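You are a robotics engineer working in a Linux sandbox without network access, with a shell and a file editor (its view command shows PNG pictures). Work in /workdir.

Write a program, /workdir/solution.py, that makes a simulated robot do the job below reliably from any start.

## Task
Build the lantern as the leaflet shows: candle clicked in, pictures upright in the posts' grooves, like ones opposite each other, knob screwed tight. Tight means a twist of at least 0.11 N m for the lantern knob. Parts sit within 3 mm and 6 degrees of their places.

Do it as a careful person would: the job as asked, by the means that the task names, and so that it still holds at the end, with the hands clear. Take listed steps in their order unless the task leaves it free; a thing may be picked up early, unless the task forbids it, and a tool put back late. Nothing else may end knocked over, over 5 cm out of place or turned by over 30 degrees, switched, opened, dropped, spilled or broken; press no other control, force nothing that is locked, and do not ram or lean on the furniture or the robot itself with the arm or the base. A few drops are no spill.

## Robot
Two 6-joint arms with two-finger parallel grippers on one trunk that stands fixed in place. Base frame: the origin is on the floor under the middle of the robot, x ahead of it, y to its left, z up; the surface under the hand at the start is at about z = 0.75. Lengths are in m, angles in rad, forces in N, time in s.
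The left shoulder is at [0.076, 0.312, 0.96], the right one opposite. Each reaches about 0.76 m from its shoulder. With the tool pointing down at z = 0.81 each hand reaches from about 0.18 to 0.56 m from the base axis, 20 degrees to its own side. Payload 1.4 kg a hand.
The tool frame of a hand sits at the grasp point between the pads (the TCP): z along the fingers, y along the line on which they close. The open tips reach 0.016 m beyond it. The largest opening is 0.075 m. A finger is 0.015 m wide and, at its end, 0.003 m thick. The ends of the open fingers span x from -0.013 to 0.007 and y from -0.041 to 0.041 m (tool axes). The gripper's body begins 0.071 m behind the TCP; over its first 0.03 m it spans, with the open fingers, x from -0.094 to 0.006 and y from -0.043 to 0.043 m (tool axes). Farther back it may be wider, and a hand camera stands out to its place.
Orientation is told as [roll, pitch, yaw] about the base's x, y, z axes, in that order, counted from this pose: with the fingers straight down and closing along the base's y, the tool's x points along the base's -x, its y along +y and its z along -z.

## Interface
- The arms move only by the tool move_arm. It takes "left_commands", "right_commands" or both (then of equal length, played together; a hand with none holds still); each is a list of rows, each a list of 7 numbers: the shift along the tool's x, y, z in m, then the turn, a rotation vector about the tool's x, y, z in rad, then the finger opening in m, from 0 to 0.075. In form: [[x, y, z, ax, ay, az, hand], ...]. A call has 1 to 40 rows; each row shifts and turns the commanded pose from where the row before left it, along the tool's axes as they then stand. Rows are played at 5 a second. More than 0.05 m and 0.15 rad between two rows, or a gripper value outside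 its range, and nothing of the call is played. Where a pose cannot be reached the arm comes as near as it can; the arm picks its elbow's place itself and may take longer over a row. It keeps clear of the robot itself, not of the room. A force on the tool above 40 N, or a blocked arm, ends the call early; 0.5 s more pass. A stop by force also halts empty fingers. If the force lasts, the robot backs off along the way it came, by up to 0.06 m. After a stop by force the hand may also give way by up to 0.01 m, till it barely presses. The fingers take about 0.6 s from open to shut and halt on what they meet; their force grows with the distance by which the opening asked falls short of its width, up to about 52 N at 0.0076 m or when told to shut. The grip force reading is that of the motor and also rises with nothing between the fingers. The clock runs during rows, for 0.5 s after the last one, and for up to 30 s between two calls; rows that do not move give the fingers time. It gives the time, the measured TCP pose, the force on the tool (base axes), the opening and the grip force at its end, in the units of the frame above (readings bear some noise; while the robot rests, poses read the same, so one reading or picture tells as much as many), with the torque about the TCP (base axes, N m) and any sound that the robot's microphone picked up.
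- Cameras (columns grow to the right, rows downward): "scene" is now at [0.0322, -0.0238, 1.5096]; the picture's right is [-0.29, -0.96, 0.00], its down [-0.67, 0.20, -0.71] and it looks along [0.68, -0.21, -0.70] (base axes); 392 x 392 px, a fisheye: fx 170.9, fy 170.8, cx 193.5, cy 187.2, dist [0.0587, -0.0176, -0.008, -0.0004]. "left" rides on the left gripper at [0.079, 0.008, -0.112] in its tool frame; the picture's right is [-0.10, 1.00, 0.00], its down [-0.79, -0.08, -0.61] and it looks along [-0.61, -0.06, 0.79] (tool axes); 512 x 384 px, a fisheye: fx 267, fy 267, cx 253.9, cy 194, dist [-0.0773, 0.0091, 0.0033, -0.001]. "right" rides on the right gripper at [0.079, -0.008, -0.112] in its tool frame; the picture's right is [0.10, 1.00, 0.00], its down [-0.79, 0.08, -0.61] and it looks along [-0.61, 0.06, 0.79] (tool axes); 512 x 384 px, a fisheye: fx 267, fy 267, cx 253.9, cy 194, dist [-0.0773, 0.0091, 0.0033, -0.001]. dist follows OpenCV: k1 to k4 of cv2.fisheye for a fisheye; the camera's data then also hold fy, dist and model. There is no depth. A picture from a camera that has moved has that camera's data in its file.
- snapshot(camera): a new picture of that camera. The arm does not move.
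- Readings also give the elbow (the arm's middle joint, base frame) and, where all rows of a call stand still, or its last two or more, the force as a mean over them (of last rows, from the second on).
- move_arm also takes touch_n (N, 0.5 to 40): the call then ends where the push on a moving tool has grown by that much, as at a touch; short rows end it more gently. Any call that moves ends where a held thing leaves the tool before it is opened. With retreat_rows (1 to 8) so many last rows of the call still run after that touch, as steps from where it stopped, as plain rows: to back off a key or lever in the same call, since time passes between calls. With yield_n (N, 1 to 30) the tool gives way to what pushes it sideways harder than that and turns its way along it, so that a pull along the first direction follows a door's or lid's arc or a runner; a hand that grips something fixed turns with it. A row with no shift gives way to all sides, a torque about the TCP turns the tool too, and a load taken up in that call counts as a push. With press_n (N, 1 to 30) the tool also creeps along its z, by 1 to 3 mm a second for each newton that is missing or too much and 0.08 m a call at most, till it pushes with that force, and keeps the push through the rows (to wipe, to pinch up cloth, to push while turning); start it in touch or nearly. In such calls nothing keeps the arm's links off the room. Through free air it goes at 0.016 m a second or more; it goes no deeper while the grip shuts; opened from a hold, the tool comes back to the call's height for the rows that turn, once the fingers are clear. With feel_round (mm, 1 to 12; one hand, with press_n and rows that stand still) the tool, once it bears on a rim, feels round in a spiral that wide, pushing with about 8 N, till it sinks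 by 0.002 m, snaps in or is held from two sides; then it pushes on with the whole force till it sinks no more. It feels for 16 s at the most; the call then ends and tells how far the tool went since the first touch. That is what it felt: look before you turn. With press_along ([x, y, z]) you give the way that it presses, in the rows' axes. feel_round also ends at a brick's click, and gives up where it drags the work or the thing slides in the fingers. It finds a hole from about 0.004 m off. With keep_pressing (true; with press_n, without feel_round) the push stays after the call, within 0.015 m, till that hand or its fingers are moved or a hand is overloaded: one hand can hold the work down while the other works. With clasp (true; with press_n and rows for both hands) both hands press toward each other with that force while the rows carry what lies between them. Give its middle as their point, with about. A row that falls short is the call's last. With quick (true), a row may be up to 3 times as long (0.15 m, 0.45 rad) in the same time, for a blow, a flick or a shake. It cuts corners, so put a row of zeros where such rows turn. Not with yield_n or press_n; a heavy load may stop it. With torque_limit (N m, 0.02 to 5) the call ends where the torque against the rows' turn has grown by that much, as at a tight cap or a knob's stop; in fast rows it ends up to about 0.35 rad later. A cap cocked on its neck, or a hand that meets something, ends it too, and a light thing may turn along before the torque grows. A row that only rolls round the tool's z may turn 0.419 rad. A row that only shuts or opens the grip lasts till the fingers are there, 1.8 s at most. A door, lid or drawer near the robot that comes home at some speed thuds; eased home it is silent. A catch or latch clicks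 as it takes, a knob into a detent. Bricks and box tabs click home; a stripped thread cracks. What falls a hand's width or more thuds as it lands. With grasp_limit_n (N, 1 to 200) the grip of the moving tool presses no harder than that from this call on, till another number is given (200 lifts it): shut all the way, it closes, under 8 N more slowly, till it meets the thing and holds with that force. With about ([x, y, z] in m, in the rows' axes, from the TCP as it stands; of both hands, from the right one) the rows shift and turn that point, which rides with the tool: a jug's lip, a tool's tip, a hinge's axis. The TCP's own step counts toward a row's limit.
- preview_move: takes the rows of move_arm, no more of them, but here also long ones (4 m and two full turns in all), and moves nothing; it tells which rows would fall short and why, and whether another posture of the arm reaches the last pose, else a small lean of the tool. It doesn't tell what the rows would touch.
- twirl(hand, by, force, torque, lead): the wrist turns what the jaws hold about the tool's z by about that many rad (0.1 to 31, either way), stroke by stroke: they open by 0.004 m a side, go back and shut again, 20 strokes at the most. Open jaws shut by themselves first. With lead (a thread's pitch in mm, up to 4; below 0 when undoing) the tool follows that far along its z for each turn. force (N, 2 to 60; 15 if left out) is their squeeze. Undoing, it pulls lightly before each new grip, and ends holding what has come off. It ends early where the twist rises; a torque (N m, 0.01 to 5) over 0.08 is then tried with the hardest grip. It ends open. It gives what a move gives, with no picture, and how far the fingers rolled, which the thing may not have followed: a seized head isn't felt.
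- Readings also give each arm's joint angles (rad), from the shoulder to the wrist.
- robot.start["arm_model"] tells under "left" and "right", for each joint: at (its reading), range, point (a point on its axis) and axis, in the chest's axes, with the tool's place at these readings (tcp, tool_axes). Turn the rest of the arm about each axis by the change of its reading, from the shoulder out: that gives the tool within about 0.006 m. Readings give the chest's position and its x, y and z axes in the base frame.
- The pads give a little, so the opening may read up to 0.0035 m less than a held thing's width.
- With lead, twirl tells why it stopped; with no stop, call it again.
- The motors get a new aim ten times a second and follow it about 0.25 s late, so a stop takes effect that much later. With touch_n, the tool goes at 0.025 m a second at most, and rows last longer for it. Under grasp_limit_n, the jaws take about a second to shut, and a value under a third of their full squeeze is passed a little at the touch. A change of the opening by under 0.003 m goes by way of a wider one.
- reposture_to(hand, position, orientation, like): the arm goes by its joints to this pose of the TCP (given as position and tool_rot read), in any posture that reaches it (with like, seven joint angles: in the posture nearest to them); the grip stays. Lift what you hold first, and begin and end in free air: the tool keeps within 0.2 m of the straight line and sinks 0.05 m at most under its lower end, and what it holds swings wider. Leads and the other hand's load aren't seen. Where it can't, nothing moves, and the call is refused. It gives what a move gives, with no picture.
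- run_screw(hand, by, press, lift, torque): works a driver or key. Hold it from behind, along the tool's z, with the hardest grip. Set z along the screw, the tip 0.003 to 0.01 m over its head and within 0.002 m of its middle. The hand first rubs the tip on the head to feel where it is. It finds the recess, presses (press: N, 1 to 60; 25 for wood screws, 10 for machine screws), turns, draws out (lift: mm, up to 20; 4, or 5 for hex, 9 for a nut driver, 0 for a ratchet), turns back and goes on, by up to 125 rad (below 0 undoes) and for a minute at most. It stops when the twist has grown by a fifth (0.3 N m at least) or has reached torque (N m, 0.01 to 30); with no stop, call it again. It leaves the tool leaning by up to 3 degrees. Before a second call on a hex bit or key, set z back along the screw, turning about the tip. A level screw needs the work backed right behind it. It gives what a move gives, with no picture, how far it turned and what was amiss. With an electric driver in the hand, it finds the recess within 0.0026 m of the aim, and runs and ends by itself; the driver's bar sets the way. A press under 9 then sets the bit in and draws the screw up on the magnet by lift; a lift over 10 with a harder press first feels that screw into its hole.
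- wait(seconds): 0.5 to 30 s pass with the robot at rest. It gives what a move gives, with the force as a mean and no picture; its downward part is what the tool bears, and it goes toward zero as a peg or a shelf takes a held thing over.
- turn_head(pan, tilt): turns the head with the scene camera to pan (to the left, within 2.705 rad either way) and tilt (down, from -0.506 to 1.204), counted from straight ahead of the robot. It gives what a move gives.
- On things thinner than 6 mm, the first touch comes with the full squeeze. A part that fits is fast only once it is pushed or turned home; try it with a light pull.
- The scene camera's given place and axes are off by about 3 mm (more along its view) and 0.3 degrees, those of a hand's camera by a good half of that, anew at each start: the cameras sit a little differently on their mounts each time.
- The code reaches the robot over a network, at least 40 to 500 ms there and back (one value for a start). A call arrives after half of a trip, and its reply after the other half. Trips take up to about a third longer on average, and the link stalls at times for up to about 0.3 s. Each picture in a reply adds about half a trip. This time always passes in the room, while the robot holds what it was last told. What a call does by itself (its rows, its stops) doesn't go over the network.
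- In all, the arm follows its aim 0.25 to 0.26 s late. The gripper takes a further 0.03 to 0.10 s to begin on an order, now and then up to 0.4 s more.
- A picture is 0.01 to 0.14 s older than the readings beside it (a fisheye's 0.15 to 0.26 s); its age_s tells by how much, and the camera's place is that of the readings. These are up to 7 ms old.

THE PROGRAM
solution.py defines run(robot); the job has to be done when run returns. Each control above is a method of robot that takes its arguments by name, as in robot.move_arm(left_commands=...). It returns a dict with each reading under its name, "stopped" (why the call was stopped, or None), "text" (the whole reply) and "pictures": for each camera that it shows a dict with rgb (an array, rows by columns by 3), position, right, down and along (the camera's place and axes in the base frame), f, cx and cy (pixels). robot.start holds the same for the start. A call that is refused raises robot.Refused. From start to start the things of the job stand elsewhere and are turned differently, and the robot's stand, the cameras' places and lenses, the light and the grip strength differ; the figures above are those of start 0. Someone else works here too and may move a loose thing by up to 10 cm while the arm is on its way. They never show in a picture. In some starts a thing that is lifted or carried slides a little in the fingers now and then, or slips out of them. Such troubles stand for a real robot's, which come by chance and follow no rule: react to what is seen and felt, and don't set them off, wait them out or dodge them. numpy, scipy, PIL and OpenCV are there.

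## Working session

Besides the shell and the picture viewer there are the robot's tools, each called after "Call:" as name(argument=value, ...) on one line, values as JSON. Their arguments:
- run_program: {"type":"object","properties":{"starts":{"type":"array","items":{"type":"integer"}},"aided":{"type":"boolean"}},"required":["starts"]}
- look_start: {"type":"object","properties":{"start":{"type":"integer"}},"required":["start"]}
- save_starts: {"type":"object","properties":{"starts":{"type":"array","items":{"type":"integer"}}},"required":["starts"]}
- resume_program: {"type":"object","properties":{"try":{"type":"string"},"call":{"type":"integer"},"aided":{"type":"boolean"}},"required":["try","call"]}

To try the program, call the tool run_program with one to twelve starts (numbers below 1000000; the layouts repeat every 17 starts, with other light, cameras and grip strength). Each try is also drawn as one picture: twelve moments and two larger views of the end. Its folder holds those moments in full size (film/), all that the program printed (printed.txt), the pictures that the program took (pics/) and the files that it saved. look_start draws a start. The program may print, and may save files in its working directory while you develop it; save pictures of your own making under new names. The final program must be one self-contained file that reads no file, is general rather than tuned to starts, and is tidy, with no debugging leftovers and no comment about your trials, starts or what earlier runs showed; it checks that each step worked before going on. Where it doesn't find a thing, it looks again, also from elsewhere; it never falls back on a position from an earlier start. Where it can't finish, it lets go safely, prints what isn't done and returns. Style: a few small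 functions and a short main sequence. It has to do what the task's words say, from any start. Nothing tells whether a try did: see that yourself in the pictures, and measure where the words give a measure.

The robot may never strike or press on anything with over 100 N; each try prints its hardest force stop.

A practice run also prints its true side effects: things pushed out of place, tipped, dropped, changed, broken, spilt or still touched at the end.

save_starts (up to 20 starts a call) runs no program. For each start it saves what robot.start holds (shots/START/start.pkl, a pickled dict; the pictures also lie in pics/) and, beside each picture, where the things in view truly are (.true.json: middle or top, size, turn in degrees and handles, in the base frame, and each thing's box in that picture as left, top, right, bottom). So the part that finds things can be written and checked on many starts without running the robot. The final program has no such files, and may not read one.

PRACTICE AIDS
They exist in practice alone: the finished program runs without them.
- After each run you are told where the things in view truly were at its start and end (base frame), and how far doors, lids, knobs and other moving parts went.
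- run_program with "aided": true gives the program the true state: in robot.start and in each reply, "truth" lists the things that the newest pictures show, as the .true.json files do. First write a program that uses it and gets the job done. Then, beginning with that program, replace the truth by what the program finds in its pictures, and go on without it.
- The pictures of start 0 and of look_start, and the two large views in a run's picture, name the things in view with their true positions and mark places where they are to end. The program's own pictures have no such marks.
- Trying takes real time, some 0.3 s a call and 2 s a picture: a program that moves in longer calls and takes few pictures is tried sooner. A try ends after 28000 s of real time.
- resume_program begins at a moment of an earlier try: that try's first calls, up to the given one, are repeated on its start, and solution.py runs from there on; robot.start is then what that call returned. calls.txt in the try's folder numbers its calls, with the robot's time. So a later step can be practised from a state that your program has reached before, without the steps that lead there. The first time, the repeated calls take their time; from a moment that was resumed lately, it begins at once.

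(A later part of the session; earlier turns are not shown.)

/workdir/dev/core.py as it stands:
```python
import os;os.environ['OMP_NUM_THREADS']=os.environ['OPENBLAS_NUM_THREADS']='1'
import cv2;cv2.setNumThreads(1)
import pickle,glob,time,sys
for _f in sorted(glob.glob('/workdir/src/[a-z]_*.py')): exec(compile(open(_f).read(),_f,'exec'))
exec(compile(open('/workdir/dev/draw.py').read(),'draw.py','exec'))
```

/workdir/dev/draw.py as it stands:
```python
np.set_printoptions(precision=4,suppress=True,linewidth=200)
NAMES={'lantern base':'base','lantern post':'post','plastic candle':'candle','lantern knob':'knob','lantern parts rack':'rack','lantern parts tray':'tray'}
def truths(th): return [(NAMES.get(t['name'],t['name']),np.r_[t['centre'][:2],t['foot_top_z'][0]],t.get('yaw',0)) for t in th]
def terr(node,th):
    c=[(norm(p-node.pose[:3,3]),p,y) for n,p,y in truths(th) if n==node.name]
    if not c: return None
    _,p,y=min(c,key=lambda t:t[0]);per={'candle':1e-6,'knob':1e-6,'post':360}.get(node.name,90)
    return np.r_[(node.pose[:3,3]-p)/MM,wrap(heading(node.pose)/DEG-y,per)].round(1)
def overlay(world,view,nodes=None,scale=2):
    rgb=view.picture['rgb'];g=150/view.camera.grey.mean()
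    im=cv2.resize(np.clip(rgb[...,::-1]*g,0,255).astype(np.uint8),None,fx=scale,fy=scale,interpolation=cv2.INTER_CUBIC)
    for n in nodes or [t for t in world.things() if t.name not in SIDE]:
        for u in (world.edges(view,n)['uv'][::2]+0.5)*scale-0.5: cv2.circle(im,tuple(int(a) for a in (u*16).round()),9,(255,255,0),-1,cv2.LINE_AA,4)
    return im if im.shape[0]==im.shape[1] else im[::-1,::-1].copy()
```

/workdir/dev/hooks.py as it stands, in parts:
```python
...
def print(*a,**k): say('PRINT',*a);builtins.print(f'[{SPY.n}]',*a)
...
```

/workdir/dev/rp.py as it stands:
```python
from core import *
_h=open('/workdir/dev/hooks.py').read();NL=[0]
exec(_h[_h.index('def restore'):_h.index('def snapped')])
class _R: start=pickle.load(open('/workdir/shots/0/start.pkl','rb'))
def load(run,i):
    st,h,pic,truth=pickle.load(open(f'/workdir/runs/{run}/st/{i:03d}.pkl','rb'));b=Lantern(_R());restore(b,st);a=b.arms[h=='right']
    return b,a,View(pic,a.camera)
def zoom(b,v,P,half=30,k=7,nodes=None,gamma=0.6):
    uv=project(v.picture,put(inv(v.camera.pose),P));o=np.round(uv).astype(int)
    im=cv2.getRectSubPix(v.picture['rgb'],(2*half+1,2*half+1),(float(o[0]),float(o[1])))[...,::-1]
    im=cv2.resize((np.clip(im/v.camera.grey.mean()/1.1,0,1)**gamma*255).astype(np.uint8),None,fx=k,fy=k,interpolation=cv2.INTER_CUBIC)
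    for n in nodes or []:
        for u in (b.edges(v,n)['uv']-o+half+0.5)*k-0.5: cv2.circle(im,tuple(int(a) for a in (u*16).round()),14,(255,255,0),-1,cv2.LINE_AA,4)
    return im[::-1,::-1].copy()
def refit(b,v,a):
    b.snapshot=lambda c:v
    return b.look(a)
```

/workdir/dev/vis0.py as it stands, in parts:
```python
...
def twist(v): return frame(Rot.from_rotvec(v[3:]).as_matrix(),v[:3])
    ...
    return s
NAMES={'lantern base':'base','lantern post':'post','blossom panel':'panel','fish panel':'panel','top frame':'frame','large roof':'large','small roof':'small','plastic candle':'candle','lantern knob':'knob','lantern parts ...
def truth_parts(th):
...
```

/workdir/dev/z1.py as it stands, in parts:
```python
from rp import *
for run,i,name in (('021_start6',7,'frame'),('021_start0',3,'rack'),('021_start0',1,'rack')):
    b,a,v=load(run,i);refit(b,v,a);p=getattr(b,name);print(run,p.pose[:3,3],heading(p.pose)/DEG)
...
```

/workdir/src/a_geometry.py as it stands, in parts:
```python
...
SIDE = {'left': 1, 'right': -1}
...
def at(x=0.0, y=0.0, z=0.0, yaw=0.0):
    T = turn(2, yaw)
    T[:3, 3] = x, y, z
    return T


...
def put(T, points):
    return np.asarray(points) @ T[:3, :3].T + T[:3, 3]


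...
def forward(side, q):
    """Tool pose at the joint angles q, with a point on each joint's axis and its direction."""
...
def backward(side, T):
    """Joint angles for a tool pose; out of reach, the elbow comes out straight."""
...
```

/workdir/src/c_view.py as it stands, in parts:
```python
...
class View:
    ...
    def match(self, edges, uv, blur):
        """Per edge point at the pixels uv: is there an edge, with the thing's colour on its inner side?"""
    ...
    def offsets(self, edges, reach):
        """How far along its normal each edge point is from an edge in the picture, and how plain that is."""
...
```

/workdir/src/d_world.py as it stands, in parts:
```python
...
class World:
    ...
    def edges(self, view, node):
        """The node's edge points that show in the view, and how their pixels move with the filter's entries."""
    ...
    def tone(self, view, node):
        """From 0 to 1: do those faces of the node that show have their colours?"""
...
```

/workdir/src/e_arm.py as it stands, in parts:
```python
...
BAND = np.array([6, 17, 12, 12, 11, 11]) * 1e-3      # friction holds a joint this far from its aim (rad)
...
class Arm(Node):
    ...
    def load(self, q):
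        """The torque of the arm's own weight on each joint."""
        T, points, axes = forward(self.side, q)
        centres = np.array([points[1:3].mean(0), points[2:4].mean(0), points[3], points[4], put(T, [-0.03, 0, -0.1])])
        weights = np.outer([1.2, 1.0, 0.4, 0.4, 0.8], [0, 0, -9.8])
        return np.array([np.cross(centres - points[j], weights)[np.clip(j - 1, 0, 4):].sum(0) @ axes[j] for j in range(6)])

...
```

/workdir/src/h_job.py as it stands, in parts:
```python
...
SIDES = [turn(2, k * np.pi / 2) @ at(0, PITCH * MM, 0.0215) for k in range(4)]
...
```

View /workdir/dev/a.png

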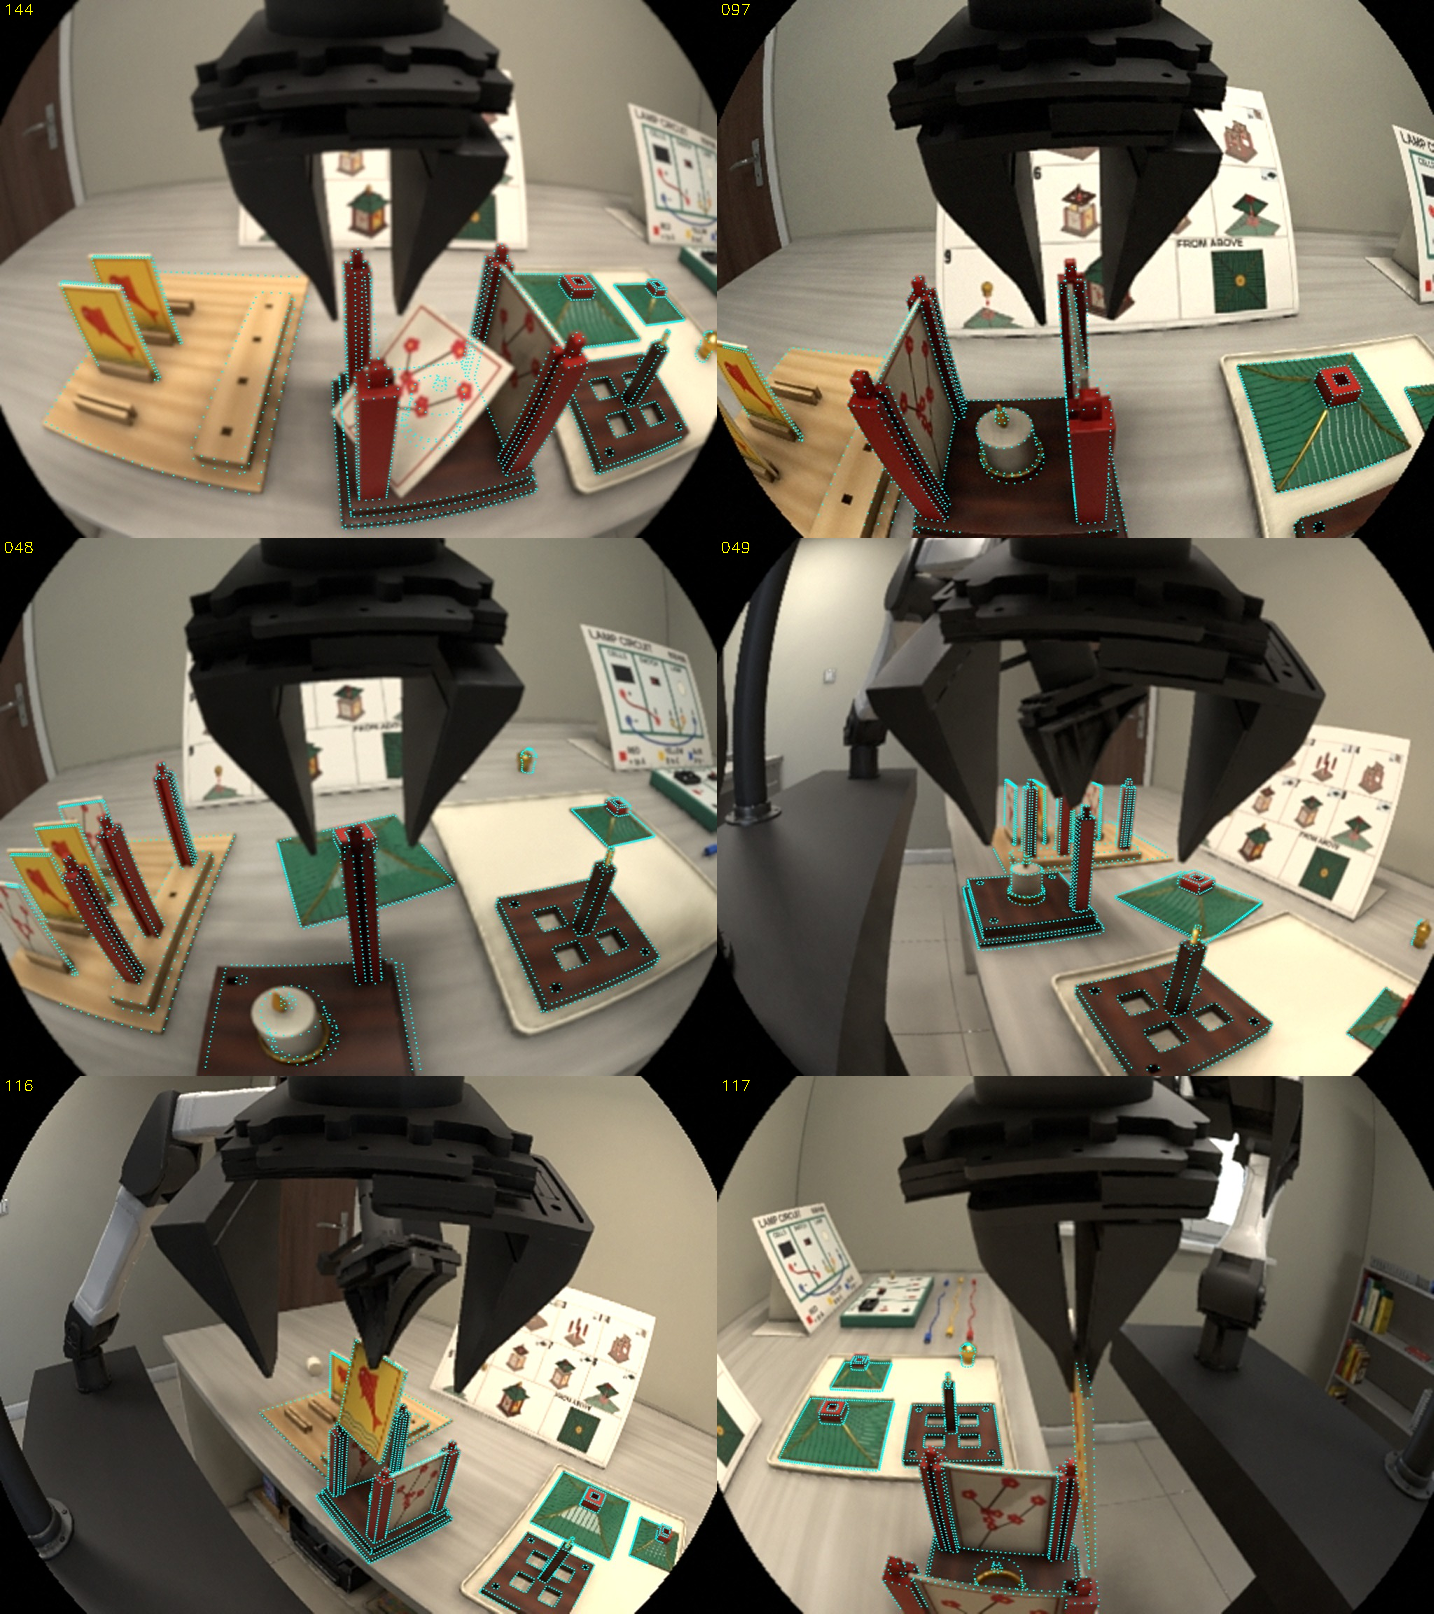

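```bash
cd /workdir; python3 - <<'E'
import pickle,numpy as np
np.set_printoptions(precision=3,suppress=True,linewidth=200)
L=pickle.load(open('/workdir/runs/021_start8/log.pkl','rb'))
for l in L:
    if l[0] in (727,729,733,735,737,745,747,750,751,752,753,754,755,756,757,758,759,760,761,762): print(l[0],l[1],'q',l[3],'aim-q',(l[2]-l[3])*1e3,'c',l[4]*1e3)
E
grep -E "^\[(75[3-9]|76[0-9]) " runs/021_start8/log.txt | cut -c1-160 | head -8
```

```text
727 right q [-0.18   0.548  2.031  0.035  1.496 -0.139] aim-q [  8.587  24.301   5.356 -19.124  12.417   8.376] c [ 3.225  1.728 -5.607 -1.417  2.     1.895]
729 right q [-0.177  0.494  1.997  0.132  1.498 -0.139] aim-q [  6.226 -24.229  -5.543  -3.198  10.99    8.783] c [ 2.938  4.236 -6.074 -3.985  1.738 -0.139]
733 right q [ 0.658  0.7    0.777  1.258  1.516 -0.18 ] aim-q [  5.348  35.634 -46.366  20.882   6.248   5.857] c [ 2.938  4.236 -6.074 -3.985  1.738 -0.139]
735 right q [ 0.658  0.7    0.812  1.236  1.512 -0.19 ] aim-q [  5.758  31.288 -26.943  -2.578  -7.159  -8.386] c [  1.502   9.995 -17.39    1.162   1.738  -2.14 ]
745 right q [ 0.664  0.779  0.638  1.341  1.533 -0.181] aim-q [  5.804  15.813 -33.735   4.259   7.868  10.39 ] c [ -0.616  16.444 -47.909  17.106  -0.256  -0.385]
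747 right q [ 0.664  0.8    0.634  1.344  1.526 -0.179] aim-q [  4.901   3.001 -34.528   6.622  12.261   8.109] c [ -0.674  21.988 -47.762  18.012  -1.228  -0.679]
750 right q [ 0.664  0.788  0.673  1.317  1.526 -0.179] aim-q [  4.865   3.664 -29.076   2.058  12.248   8.074] c [ -0.865  21.094 -47.207  18.287  -0.108  -1.675]
751 right q [ 0.663  0.795  0.665  1.323  1.526 -0.18 ] aim-q [  1.924  46.561 -28.685  35.823   5.035  -0.754] c [ -0.865  21.094 -47.207  18.287  -0.108  -1.675]
752 right q [ 0.659  0.803  0.653  1.321  1.529 -0.226] aim-q [ -0.69   40.931 -24.638  -1.128   0.934  -3.093] c [ -0.865  21.094 -47.207  18.287  -0.108  -1.675]
753 right q [ 0.659  0.804  0.648  1.324  1.529 -0.226] aim-q [ -0.698  19.64  -42.043  14.571  -0.048  -1.519] c [ -0.865  21.094 -47.207  18.287  -0.108  -1.675]
754 right q [ 0.659  0.82   0.563  1.379  1.529 -0.226] aim-q [ -0.567  59.54  -84.655  48.627  -0.403  -1.727] c [ -0.865  21.094 -47.207  18.287  -0.108  -1.675]
756 right q [ 0.665  0.875  0.471  1.455  1.542 -0.185] aim-q [   5.39    96.709 -158.457   91.052   11.485   14.358] c [ -0.865  21.094 -47.207  18.287  -0.108  -1.675]
757 right q [ 0.665  0.884  0.428  1.481  1.544 -0.18 ] aim-q [   5.948   67.195 -105.373   47.658    7.655   12.21 ] c [ -0.865  44.54  -86.907  42.593  -0.108   0.338]
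758 right q [ 0.664  0.956  0.305  1.541  1.536 -0.185] aim-q [ 7.825 18.482 -5.944 -0.004 13.885 17.251] c [  -0.5     62.385 -100.617   50.272   -1.565    0.73 ]
759 right q [ 0.665  0.926  0.405  1.499  1.541 -0.179] aim-q [  7.897  42.427 -83.68   32.439  10.474  13.828] c [  0.546  50.279 -63.414  33.048   0.438   3.215]
760 right q [ 0.667  0.907  0.441  1.481  1.546 -0.178] aim-q [   6.389   67.976 -138.229   57.956    4.805   12.475] c [  1.154  54.395 -77.934  38.174   0.004   3.041]
[753 1354s]   START knob False [ 2.2  -5.33 10.23 -0.86 -0.57  2.21]
[755 1355s] look 224 right lar1.14 sma0.90 kno0.90
[761 1364s] look 225 left lar0.92 sma0.88 kno0.90
[762 1364s] look 226 right lar1.01 sma0.86 kno0.91
[767 1372s] look 227 left lar0.92 sma0.82 kno0.92
[768 1372s] look 228 right bas0.88 lar1.00 sma0.86 kno0.85
```

```bash
cd /workdir; cat > dev/z3.py <<'E'
from core import *
np.set_printoptions(precision=1,suppress=True,linewidth=200)
R=[]
for f in glob.glob('/workdir/runs/021_*/log.pkl'):
    last={}
    for n,h,aim,q,c,way,F in pickle.load(open(f,'rb')):
        if h in last:
            d=q-last[h]
            if abs(d[2])>0.1: R.append(np.r_[q[2],np.sign(d[2]),(aim-q-way*BAND)*1e3,abs(d[2])])
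        last[h]=q
R=np.array(R)
for s in (-1,1):
  for lo,hi in ((0.4,0.6),(0.6,0.8),(0.8,1),(1,1.2),(1.2,1.5),(1.5,2),(2,3)):
    m=(R[:,0]>=lo)&(R[:,0]<hi)&(R[:,1]==s)
    if m.sum(): print(s,lo,hi,m.sum(),np.median(R[m,2:8],0),1.48*np.median(abs(R[m,2:8]-np.median(R[m,2:8],0)),0))
E
python3 dev/z3.py
```

```text
-1 0.4 0.6 5 [ -4.4 -11.5  40.4 -24.2   2.4  -0. ] [ 3.3 21.9 55.2 33.6  4.1  5.1]
-1 0.6 0.8 14 [-0.2 -2.6 18.3 -9.6  2.1  2. ] [ 2.9 18.3 37.8 15.1  4.2  6.9]
-1 0.8 1 37 [-1.   2.7 -8.7  7.9 -4.5 -5.3] [ 3.2  8.2 16.2 17.2  5.5  5.4]
-1 1 1.2 17 [-1.1  3.6  0.2 -0.4 -1.  -2.7] [ 4.  11.4 11.9  9.2  7.   5.5]
-1 1.2 1.5 30 [-0.3  0.  -2.2 -1.6 -0.7 -1.6] [ 5.3  6.4 10.3  7.7  3.3  3.7]
-1 1.5 2 29 [-2.2  2.4 -7.2 -1.1 -1.2 -1.1] [4.7 6.  6.6 7.  6.1 4.7]
-1 2 3 5 [ -2.5  -7.8  -3.5   6.3 -10.   -9.1] [ 3.   8.1 11.1 11.7  4.1  8.4]
1 0.6 0.8 1 [   0.7  361.  -745.6  374.3   -0.6    2.7] [0. 0. 0. 0. 0. 0.]
1 0.8 1 5 [-0.3 -9.8 17.5 -7.9  2.7  3.2] [ 3.5 14.8 34.1 19.9  3.3  5. ]
1 1 1.2 13 [ 4.  -5.9 12.8 -4.7  1.7  3.2] [ 2.7 13.6 16.3 15.   7.8 12.5]
1 1.2 1.5 53 [-4.6 18.  10.2  0.6  1.8 -6.7] [ 6.  22.4  9.8 16.7 17.  13.5]
1 1.5 2 51 [-0.3 -4.1  1.2 -4.1 -0.  -1.5] [4.6 6.6 6.  6.8 6.  5. ]
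1 2 3 33 [-1.2  2.4  1.7 -2.1 -0.8 -1.5] [3.6 5.5 5.3 7.8 4.  4.7]
```

```bash
cd /workdir; cat > dev/z4.py <<'E'
from core import *
np.set_printoptions(precision=1,suppress=True,linewidth=200)
for h0 in ('right','left'):
  last=None;k=0
  for n,h,aim,q,c,way,F in pickle.load(open('/workdir/runs/021_start8/log.pkl','rb')):
    if h!=h0: continue
    if last is not None and (abs(q-last)[:4]>0.03).all():
        A,Q=forward(SIDE[h],aim)[0],forward(SIDE[h],q+way*BAND)[0];W=[-0.044,0,-0.1663];k+=1
        if h=='right' or k%3==0: print(n,h[0],round(q[2],2),'wrist',(put(Q,W)-put(A,W))*1e3,'rot',Rotation.from_matrix(Q[:3,:3]@A[:3,:3].T).as_rotvec()*1e3,way[:4].astype(int))
    last=q
E
python3 dev/z4.py
```

```text
9 r 2.13 wrist [-1.9  0.7  1.6] rot [ 4.1 -1.4 -0.3] [ 1 -1  1 -1]
19 r 0.99 wrist [ 1.6 -2.  -0.8] rot [-2.4  5.1 -6.3] [-1  1 -1  1]
21 r 1.56 wrist [-1.3  0.3 -3.9] rot [-6.2 10.7  4.2] [-1 -1  1 -1]
35 r 2.28 wrist [-1.5 -0.7  0.7] rot [-0.3 -0.1  0.2] [ 1 -1  1 -1]
117 r 2.39 wrist [0.3 0.5 2.3] rot [ 4.2 -6.9  4.2] [ 1 -1  1  1]
182 r 2.15 wrist [-4.4 -0.3 -1.6] rot [-9.4  6.6 -9.5] [-1  1 -1 -1]
313 r 2.5 wrist [-0.4 -0.6  2.3] rot [  5.7 -14.5  -6. ] [-1 -1  1  1]
441 r 1.86 wrist [-0.1 -3.2 -4.1] rot [-3.9  5.  -2.5] [-1  1 -1  1]
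474 r 2.29 wrist [-0.5 -0.6  1.1] rot [1.8 4.6 1.6] [ 1 -1  1 -1]
512 r 2.0 wrist [ 0.1  0.3 -3.8] rot [0.4 5.6 3.5] [ 1  1 -1  1]
556 r 2.12 wrist [ 0.6 -2.9  1.3] rot [16.2 -1.6  1.8] [ 1 -1  1  1]
580 r 2.0 wrist [-1.5 -2.4  0.4] rot [-0.3  9.5  2.3] [-1  1 -1 -1]
594 r 1.0 wrist [-0.5 -1.1 -4.4] rot [-4.2 12.9  3.3] [-1  1  1 -1]
657 r 1.36 wrist [-3.2 -1.4 -2.4] rot [ 1.2  3.9 -1.3] [ 1  1  1 -1]
670 r 0.89 wrist [-1.2 -1.5 -1.4] rot [-5.2 17.6  2.6] [ 1  1  1 -1]
689 r 1.47 wrist [-0.3 -5.1  0.1] rot [-3.4  7.1 -2.6] [-1  1  1 -1]
703 r 0.97 wrist [-0.8 -0.2 -5.1] rot [-10.2  13.6  -3.5] [ 1 -1  1 -1]
721 r 2.08 wrist [-1.4 -4.1 -2.3] rot [-0.1 17.6  0.6] [-1 -1  1 -1]
733 r 0.78 wrist [-2.4 -1.5 -0.7] rot [-6.3  4.1 -5.9] [ 1  1 -1  1]
15 l 1.05 wrist [-2.8 -1.2  0.8] rot [ 3.4 -5.1  1.7] [-1  1 -1  1]
107 l 1.31 wrist [-2.9 -1.1  5.2] rot [-3.1 -8.8  0.3] [ 1 -1  1 -1]
144 l 0.82 wrist [ 0.1 -1.2  4.4] rot [  2.9 -11.    0.3] [-1  1 -1  1]
172 l 1.88 wrist [-0.4  0.1 -0.5] rot [-0.7  7.8 -1.6] [-1  1  1 -1]
224 l 1.09 wrist [-0.2 -0.5  4.9] rot [-2.5 -5.4  1.1] [-1  1 -1  1]
315 l 1.28 wrist [2.2 0.  1.1] rot [11.8 11.2 14.2] [ 1  1  1 -1]
443 l 0.68 wrist [0.1 3.1 2.7] rot [  1.5   4.9 -10.3] [-1  1 -1 -1]
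462 l 0.68 wrist [2.  0.7 6.7] rot [ 4.3 -9.2  4. ] [-1  1 -1  1]
491 l 1.17 wrist [ 0.8 -4.6 -3.5] rot [10.6 -2.2  4.8] [ 1 -1  1 -1]
516 l 1.18 wrist [ 5.  -0.1 -5.1] rot [12.2 25.3 -8.3] [ 1 -1  1 -1]
558 l 1.13 wrist [2.6 0.7 3.8] rot [ 3.4  1.2 -6.6] [ 1  1 -1  1]
592 l 2.0 wrist [3.5 1.7 3.7] rot [ -0.7 -10.2  -4.8] [-1 -1  1  1]
```

```bash
cd /workdir; cat > dev/z5.py <<'E'
from core import *
from scipy.optimize import least_squares
np.set_printoptions(precision=1,suppress=True,linewidth=200)
for run in ('021_start8','021_start4','021_start7'):
 for h0 in ('right','left'):
  L=[];last=None
  for n,h,aim,q,c,way,F in pickle.load(open(f'/workdir/runs/{run}/log.pkl','rb')):
    if h!=h0 or n>750: continue
    if last is not None: L.append((n,aim,q,way,abs(q-last)>0.03))
    last=q
  L=[l for l in L if l[4].any()];s=SIDE[h0]
  A=[forward(s,l[1])[0] for l in L];M=np.array([l[4] for l in L]);Q=np.array([l[2] for l in L]);W=np.array([l[3] for l in L]);C=at(0.3,0.2*s,0.9)
  def res(p,useD=1):
    D=C@twist(useD*p[:6]*1e-3)@inv(C)
    return ((np.array([backward(s,D@a) for a in A])-Q)*1e3-W*p[6:12]-p[12:18])
  for useD in (0,1):
    r=least_squares(lambda p:np.r_[res(p,useD)[M],0.3*p[:6],0.5*p[12:]],np.r_[np.zeros(6),BAND*1e3,np.zeros(6)],loss='soft_l1',f_scale=4,x_scale=1,diff_step=None)
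    e=res(r.x,useD);print(run,h0,len(L),'D',r.x[:6],'band',r.x[6:12],'off',r.x[12:],'sd',np.array([e[M[:,j],j].std() for j in range(6)]))
E
python3 dev/z5.py
```

```text
021_start8 right 51 D [0. 0. 0. 0. 0. 0.] band [ 3.6 17.7 13.5 15.3 11.7  7.1] off [  2.2   4.4 -10.8   1.3   2.3   1.5] sd [ 4.1 11.8 15.  12.   5.   5.3]
021_start8 right 51 D [-2.  -1.2 -3.5 -2.1  8.5 -0.3] band [ 3.8 19.4 15.7 15.3 11.   7.8] off [ 0.1  7.2  3.7 -7.2  0.8  0.8] sd [ 3.9 11.6 10.9 11.8  4.5  5.1]
021_start8 left 150 D [0. 0. 0. 0. 0. 0.] band [ 4.9 18.3 16.1 15.  11.9  9.3] off [ -0.   -6.1  21.1 -13.6   1.3   1.3] sd [ 5.  15.1 20.5 16.3 16.   6.9]
021_start8 left 150 D [ 0.   0.8  4.1 -3.  12.9 -6.4] band [ 5.1 17.6 17.  14.8 12.1  9.9] off [-2.1  2.8 -5.2 13.7 -8.8 -3.3] sd [ 3.8 13.8 16.4 14.3 15.7  6. ]
021_start4 right 27 D [0. 0. 0. 0. 0. 0.] band [ 4.9 15.4 16.  13.9 12.2 12.1] off [-2.6 -1.5 -1.7 -3.3 -1.2 -3.8] sd [1.8 7.  6.  8.  4.8 4.6]
021_start4 right 27 D [-0.9  1.2 -0.1  2.9 -1.1 -1.3] band [ 5.  16.4 15.9 13.8 12.4 12.5] off [ 0.3 -4.   0.3 -5.7 -0.6  1. ] sd [1.7 6.8 5.9 7.7 4.8 3.8]
021_start4 left 64 D [0. 0. 0. 0. 0. 0.] band [ 3.7 18.4 14.2 14.6 12.5 11.6] off [ 1.9 -3.1  4.3 -8.7 -0.5 -2.2] sd [ 2.9  9.4  7.7  9.  12.8  4.2]
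021_start4 left 64 D [0.5 0.1 2.  1.  1.7 1.9] band [ 3.5 18.2 13.7 14.5 12.3 11.4] off [ 0.7 -2.2 -5.2  1.6 -0.1 -1.5] sd [ 3.1  9.6  6.9  9.  12.8  4.2]
021_start7 right 5 D [0. 0. 0. 0. 0. 0.] band [ 5.7 12.8 17.6 16.5 15.2  9.2] off [-1.4  4.5 -7.7 -0.   0.   0.5] sd [3.3 4.1 2.5 4.1 6.2 2.9]
021_start7 right 5 D [-0.9 -0.9  0.1 -8.3 -0.6 -1.5] band [ 5.1  8.9 15.6 13.6  8.7  7.9] off [ 0.6  7.7 -5.1 -0.   0.   3.4] sd [1.4 0.6 2.1 2.8 6.7 1.8]
021_start7 left 41 D [0. 0. 0. 0. 0. 0.] band [ 4.6 20.8 13.7 12.1 14.6  9.6] off [-1.3 -2.7  2.3 -4.6  1.4 -0.6] sd [ 2.9  6.   6.1 10.  23.6  5.7]
021_start7 left 41 D [-0.6  0.2 -0.3  3.2  0.1  0.1] band [ 4.8 20.8 13.4 12.  14.3  9.8] off [ 0.  -2.1  4.9 -5.5  3.7  0.3] sd [ 3.   5.9  6.  10.  23.6  5.6]
```

```bash
cd /workdir; cat > dev/z6.py <<'E'
from core import *
def rad(q): return np.sqrt(.264**2+.2522**2+2*.264*.2522*np.cos(q-0.24))
for run,h0 in (('021_start8','left'),('021_start8','right'),('021_start4','left'),('021_start3','left')):
  last=None;o=[]
  for n,h,aim,q,c,way,F in pickle.load(open(f'/workdir/runs/{run}/log.pkl','rb')):
    if h!=h0 or n>750: continue
    if last is not None and abs(q-last)[2]>0.08 and q[2]<1.35: o.append(f"{n}:{q[2]:.1f}{'+' if way[2]>0 else '-'}:{(rad(q[2]+way[2]*0.014)-rad(aim[2]))*1e3:.1f}")
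    last=q
  print(run,h0,' '.join(o[:45]))
E
python3 dev/z6.py
```

```text
021_start8 left 11:1.2-:-0.2 15:1.1-:-2.0 17:1.3+:0.9 23:1.0+:-0.9 25:0.9-:0.3 107:1.3+:-1.0 119:0.9+:1.2 126:0.8+:-0.6 139:0.9+:0.6 151:0.7+:1.0 184:1.2-:2.4 186:0.6-:2.5 193:0.6+:1.9 206:1.3+:2.5 211:0.6-:0.6 219:1.2+:1.7 224:1.1-:1.5 232:1.2+:4.7 237:0.6-:1.2 257:1.3+:2.2 262:0.5-:2.1 263:0.6+:1.1 282:1.2+:2.2 287:1.1-:1.7 315:1.3+:2.7 317:0.7-:1.3 324:0.6+:2.0 331:1.3+:2.8 336:0.6-:1.4 354:1.3+:2.9 443:0.7-:-0.5 445:1.2+:1.8 453:1.0+:0.0 455:1.3+:1.3 462:0.7-:3.5 472:0.7-:4.5 477:1.1+:2.6 479:0.7-:2.5 490:0.8+:3.0 491:1.2+:1.5 500:1.3+:2.6 514:0.6-:4.3 516:1.2+:3.1 535:0.9+:1.8 537:1.2+:4.4
021_start8 right 19:1.0-:1.5 594:1.0+:-2.3 670:0.9+:-1.3 672:1.2+:-0.0 680:1.2+:-4.8 682:1.3+:-1.2 703:1.0+:-2.4 705:1.2+:-2.0 712:1.2+:-4.5 733:0.8-:-2.1 739:0.7+:-1.6 745:0.6+:-2.4
021_start4 left 86:1.0+:1.0 155:1.1-:0.2 191:1.1-:1.8 266:1.3+:1.8 268:1.1-:2.3 275:1.2+:2.0 296:0.9+:1.7 298:1.3+:0.9 304:1.1+:0.5
021_start3 left 11:1.3-:-0.7 97:0.9+:-1.4 126:1.1+:-1.1 135:0.9-:-0.8 141:1.0-:-0.1 162:1.2-:-2.7 177:1.3+:-0.5 179:0.8-:-0.5 196:1.3+:1.5 201:0.7-:-0.8 213:1.3+:0.3 263:1.1+:-1.5 265:0.9-:-2.4 272:1.0+:0.6 273:1.3+:0.3 282:0.9+:-2.5 290:0.9-:-0.8 294:0.8-:0.3 296:1.2+:1.5 308:1.0+:-0.9 310:1.3+:0.7 330:1.2+:0.1 332:0.9-:-2.1 351:1.0+:1.1 352:1.3+:3.1 355:1.2-:0.8 357:0.9-:-1.5 373:1.0+:1.2 374:1.3+:3.9 379:0.9-:-0.4 396:1.0+:1.5 397:1.3+:2.7 402:0.9-:-0.0 414:1.0+:2.1 415:1.3+:3.3 420:1.0-:-0.3 434:1.0+:1.2 435:1.3+:2.4 440:0.9-:-0.4 454:1.0+:0.7 455:1.3+:2.3 458:1.2-:-0.0 460:0.9-:-0.4 479:1.0+:1.3 480:1.3+:1.3
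```

```bash
cd /workdir; cat dev/dry.py; cat > dev/z7.py <<'E'
from rp import *
import collections
R=collections.defaultdict(list)
for run,N in (('021_start8',222),('021_start4',96),('021_start3',125),('021_start7',47),('021_start1',10),('021_start6',6)):
  for i in range(1,N,3):
    b,a,v=load(run,i);refit(b,v,a)
    for t,ok in v.seen.items():
        e=b.edges(v,t)
        if len(e['uv'])<5: continue
        off,plain=v.offsets(e,2);sup=np.mean((abs(off)<0.8)*(plain>0.3))
        key=t.name+('(held)' if t.parent in b.arms else '')
        if run=='021_start3' and t is b.candle and i>18: key='NEG candle'
        if run=='021_start8' and i>143 and t.name=='blossom panel' and abs(t.local[:3,3]-SIDES[0][:3,3]).max()<9 and t is b.panels[3]: key='NEG panel'
        R[key].append((v.match(e,e['uv'][None],1).mean(),b.tone(v,t),sup))
pickle.dump(dict(R),open('dev/z7.pkl','wb'))
for k in sorted(R):
    q=np.percentile(R[k],[3,15,50,90],axis=0);print(f'{k:22s}{len(R[k]):4d} score',q[:,0].round(2),'tone',q[:,1].round(2),'support',q[:,2].round(2))
E
time python3 dev/z7.py
```

```text
from core import *
import json
class Refused(Exception): pass
class Fake:
    Refused=Refused
    def turn_head(s,**k): pass
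def layout(s):
    th=[]
    for f in glob.glob(f'shots/{s}/pics/*.true.json'): th+=json.load(open(f))['things']
    T={}
    for n,p,y in truths(th): T.setdefault(n,{})[tuple(p)]=y
    if 'knob' not in T: T['knob']={(0.724,-0.375,0.75):0}
    P=sorted(T['post'].items());d=np.subtract(P[3][0],P[0][0]);yaw=np.arctan2(d[1],d[0])
    return T,at(*P[0][0][:2],TABLE,yaw)@at(0.1,0.085),[y for _,y in P]
class Dry(Lantern):
    def look(s,arm):
        v=type('V',(),{})();v.seen={t:True for t in s.things()};s.looks+=1;return v
    def plan(s,part,pose):
        r=super().plan(part,pose);s.last=r;return r
    def take(s,part,seat):
        p=part.pose;super().take(part,seat);c,arm,g,l,_=s.last;z=(p@l)[:3,2];y=lambda T:round(heading(T@DOWN)/DEG-0)
        print(f' {part.name[:5]}:{arm.name[0]}{c:.1f} t{np.arccos(-g[2,2])/DEG:.0f} {y(p@g)}>{y(seat.pose@g)}',end='')
    def recover(s,part): raise Failed('give up')
def patch(a):
    def play(aims,rest=1,**o):
        if len(aims): a.aim=aims[-1]
    def move(path,free=True): a.q=path[-1];a.weight=a.load(a.q);a.opening=a.grip;a.shape=hand_shape(round(a.grip/MM))
    def fingers(o,limit=0):
        a.grip=o;a.opening=o or a.opening-22*MM
    a.play,a.move,a.fingers=play,move,fingers;a.press=lambda p,*st,**o:move([a.joints_for(st[-1][0])]);a.settle=lambda T,*k,**o:move([a.joints_for(T)]);a.sync=lambda:0
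for s in map(int,sys.argv[1:]):
    rb=Fake();rb.start=pickle.load(open(f'shots/{s}/start.pkl','rb'));b=Dry(rb);b.looks=0;T,R,yaws=layout(s);t0=time.time()
    for a in b.arms: patch(a);b.park(a)
    Z=spread(0,0,0,0,0,0);b.rack.set(None,R,Z);b.edge=R[0,3]-0.21;b.leaflet.set(None,at(*R[:3,3]),Z)
    for i,(post,panel) in enumerate(zip(b.posts,b.panels)):
        post.set(b.rack,at(0.052*i-0.1,-0.085,0.008,yaws[i]*DEG-heading(R)),Z);panel.set(b.rack,at(0.052*i-0.102,0.04,0.006,np.pi/2),Z)
    for p in(b.base,b.frame,b.large,b.small,b.knob,b.candle):
        (q,y),=list(T[p.name].items())[:1];p.set(None,at(*q,y*DEG),Z)
    print(s,end=':')
    try:
        b.place_base();print(' @',b.base.pose[:2,3].round(2),round(wrap(heading(b.base.pose)/DEG,90)),round(b.awkwardness(b.base.pose),1),end='')
        b.insert_candle();b.insert_posts();b.insert_panels();b.put_on_top();b.screw_knob()
    except Failed as e: print('  FAILED',e,end='')
    print(f' [{time.time()-t0:.0f}s {b.looks}]',flush=True)
NEG candle              26 score [0.32 0.35 0.4  0.52] tone [0.   0.   0.   0.21] support [0.09 0.14 0.19 0.35]
NEG panel                9 score [0.25 0.26 0.49 0.57] tone [0.81 0.89 1.   1.  ] support [0.06 0.07 0.34 0.42]
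base                   108 score [0.73 0.77 0.86 1.07] tone [1. 1. 1. 1.] support [0.6  0.71 0.83 0.94]
base(held)               2 score [0.76 0.76 0.77 0.79] tone [1. 1. 1. 1.] support [0.59 0.63 0.72 0.83]
blossom panel           95 score [0.54 0.61 0.68 0.8 ] tone [0.99 1.   1.   1.  ] support [0.38 0.44 0.61 0.88]
blossom panel(held)     10 score [0.62 0.69 0.77 0.91] tone [1. 1. 1. 1.] support [0.45 0.61 0.77 0.83]
candle                  71 score [0.49 0.64 0.91 1.03] tone [0.2 1.  1.  1. ] support [0.27 0.64 0.76 0.87]
candle(held)            13 score [0.53 0.61 0.69 0.76] tone [0.   0.   0.01 1.  ] support [0.41 0.65 0.68 0.82]
fish panel              99 score [0.58 0.66 0.83 0.96] tone [1. 1. 1. 1.] support [0.38 0.47 0.6  0.88]
fish panel(held)        12 score [0.65 0.66 0.81 1.01] tone [1. 1. 1. 1.] support [0.69 0.72 0.78 0.83]
knob                    21 score [0.81 0.88 1.   1.07] tone [1. 1. 1. 1.] support [0.38 0.44 0.61 0.71]
knob(held)               2 score [0.88 0.89 0.9  0.93] tone [1. 1. 1. 1.] support [0.33 0.37 0.49 0.62]
large roof              73 score [0.89 0.95 1.02 1.12] tone [1. 1. 1. 1.] support [0.62 0.74 0.88 0.99]
large roof(held)         1 score [1.01 1.01 1.01 1.01] tone [0.88 0.88 0.88 0.88] support [0.65 0.65 0.65 0.65]
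post                   299 score [0.66 0.79 0.91 1.  ] tone [1. 1. 1. 1.] support [0.4  0.59 0.78 0.95]
post(held)              54 score [0.63 0.71 0.91 1.02] tone [0.34 0.93 1.   1.  ] support [0.47 0.54 0.78 0.92]
rack                    74 score [0.49 0.53 0.63 0.82] tone [1. 1. 1. 1.] support [0.27 0.44 0.6  0.75]
small roof              14 score [0.81 0.87 1.02 1.23] tone [1. 1. 1. 1.] support [0.71 0.8  0.94 1.  ]
small roof(held)         1 score [0.89 0.89 0.89 0.89] tone [0.66 0.66 0.66 0.66] support [0.69 0.69 0.69 0.69]
top frame               85 score [0.8  0.83 0.89 1.  ] tone [1. 1. 1. 1.] support [0.75 0.8  0.87 0.94]
top frame(held)          7 score [0.76 0.76 0.88 0.93] tone [1. 1. 1. 1.] support [0.7  0.73 0.87 0.89]
real	1m2.731s
user	1m0.504s
sys	0m1.897s
```

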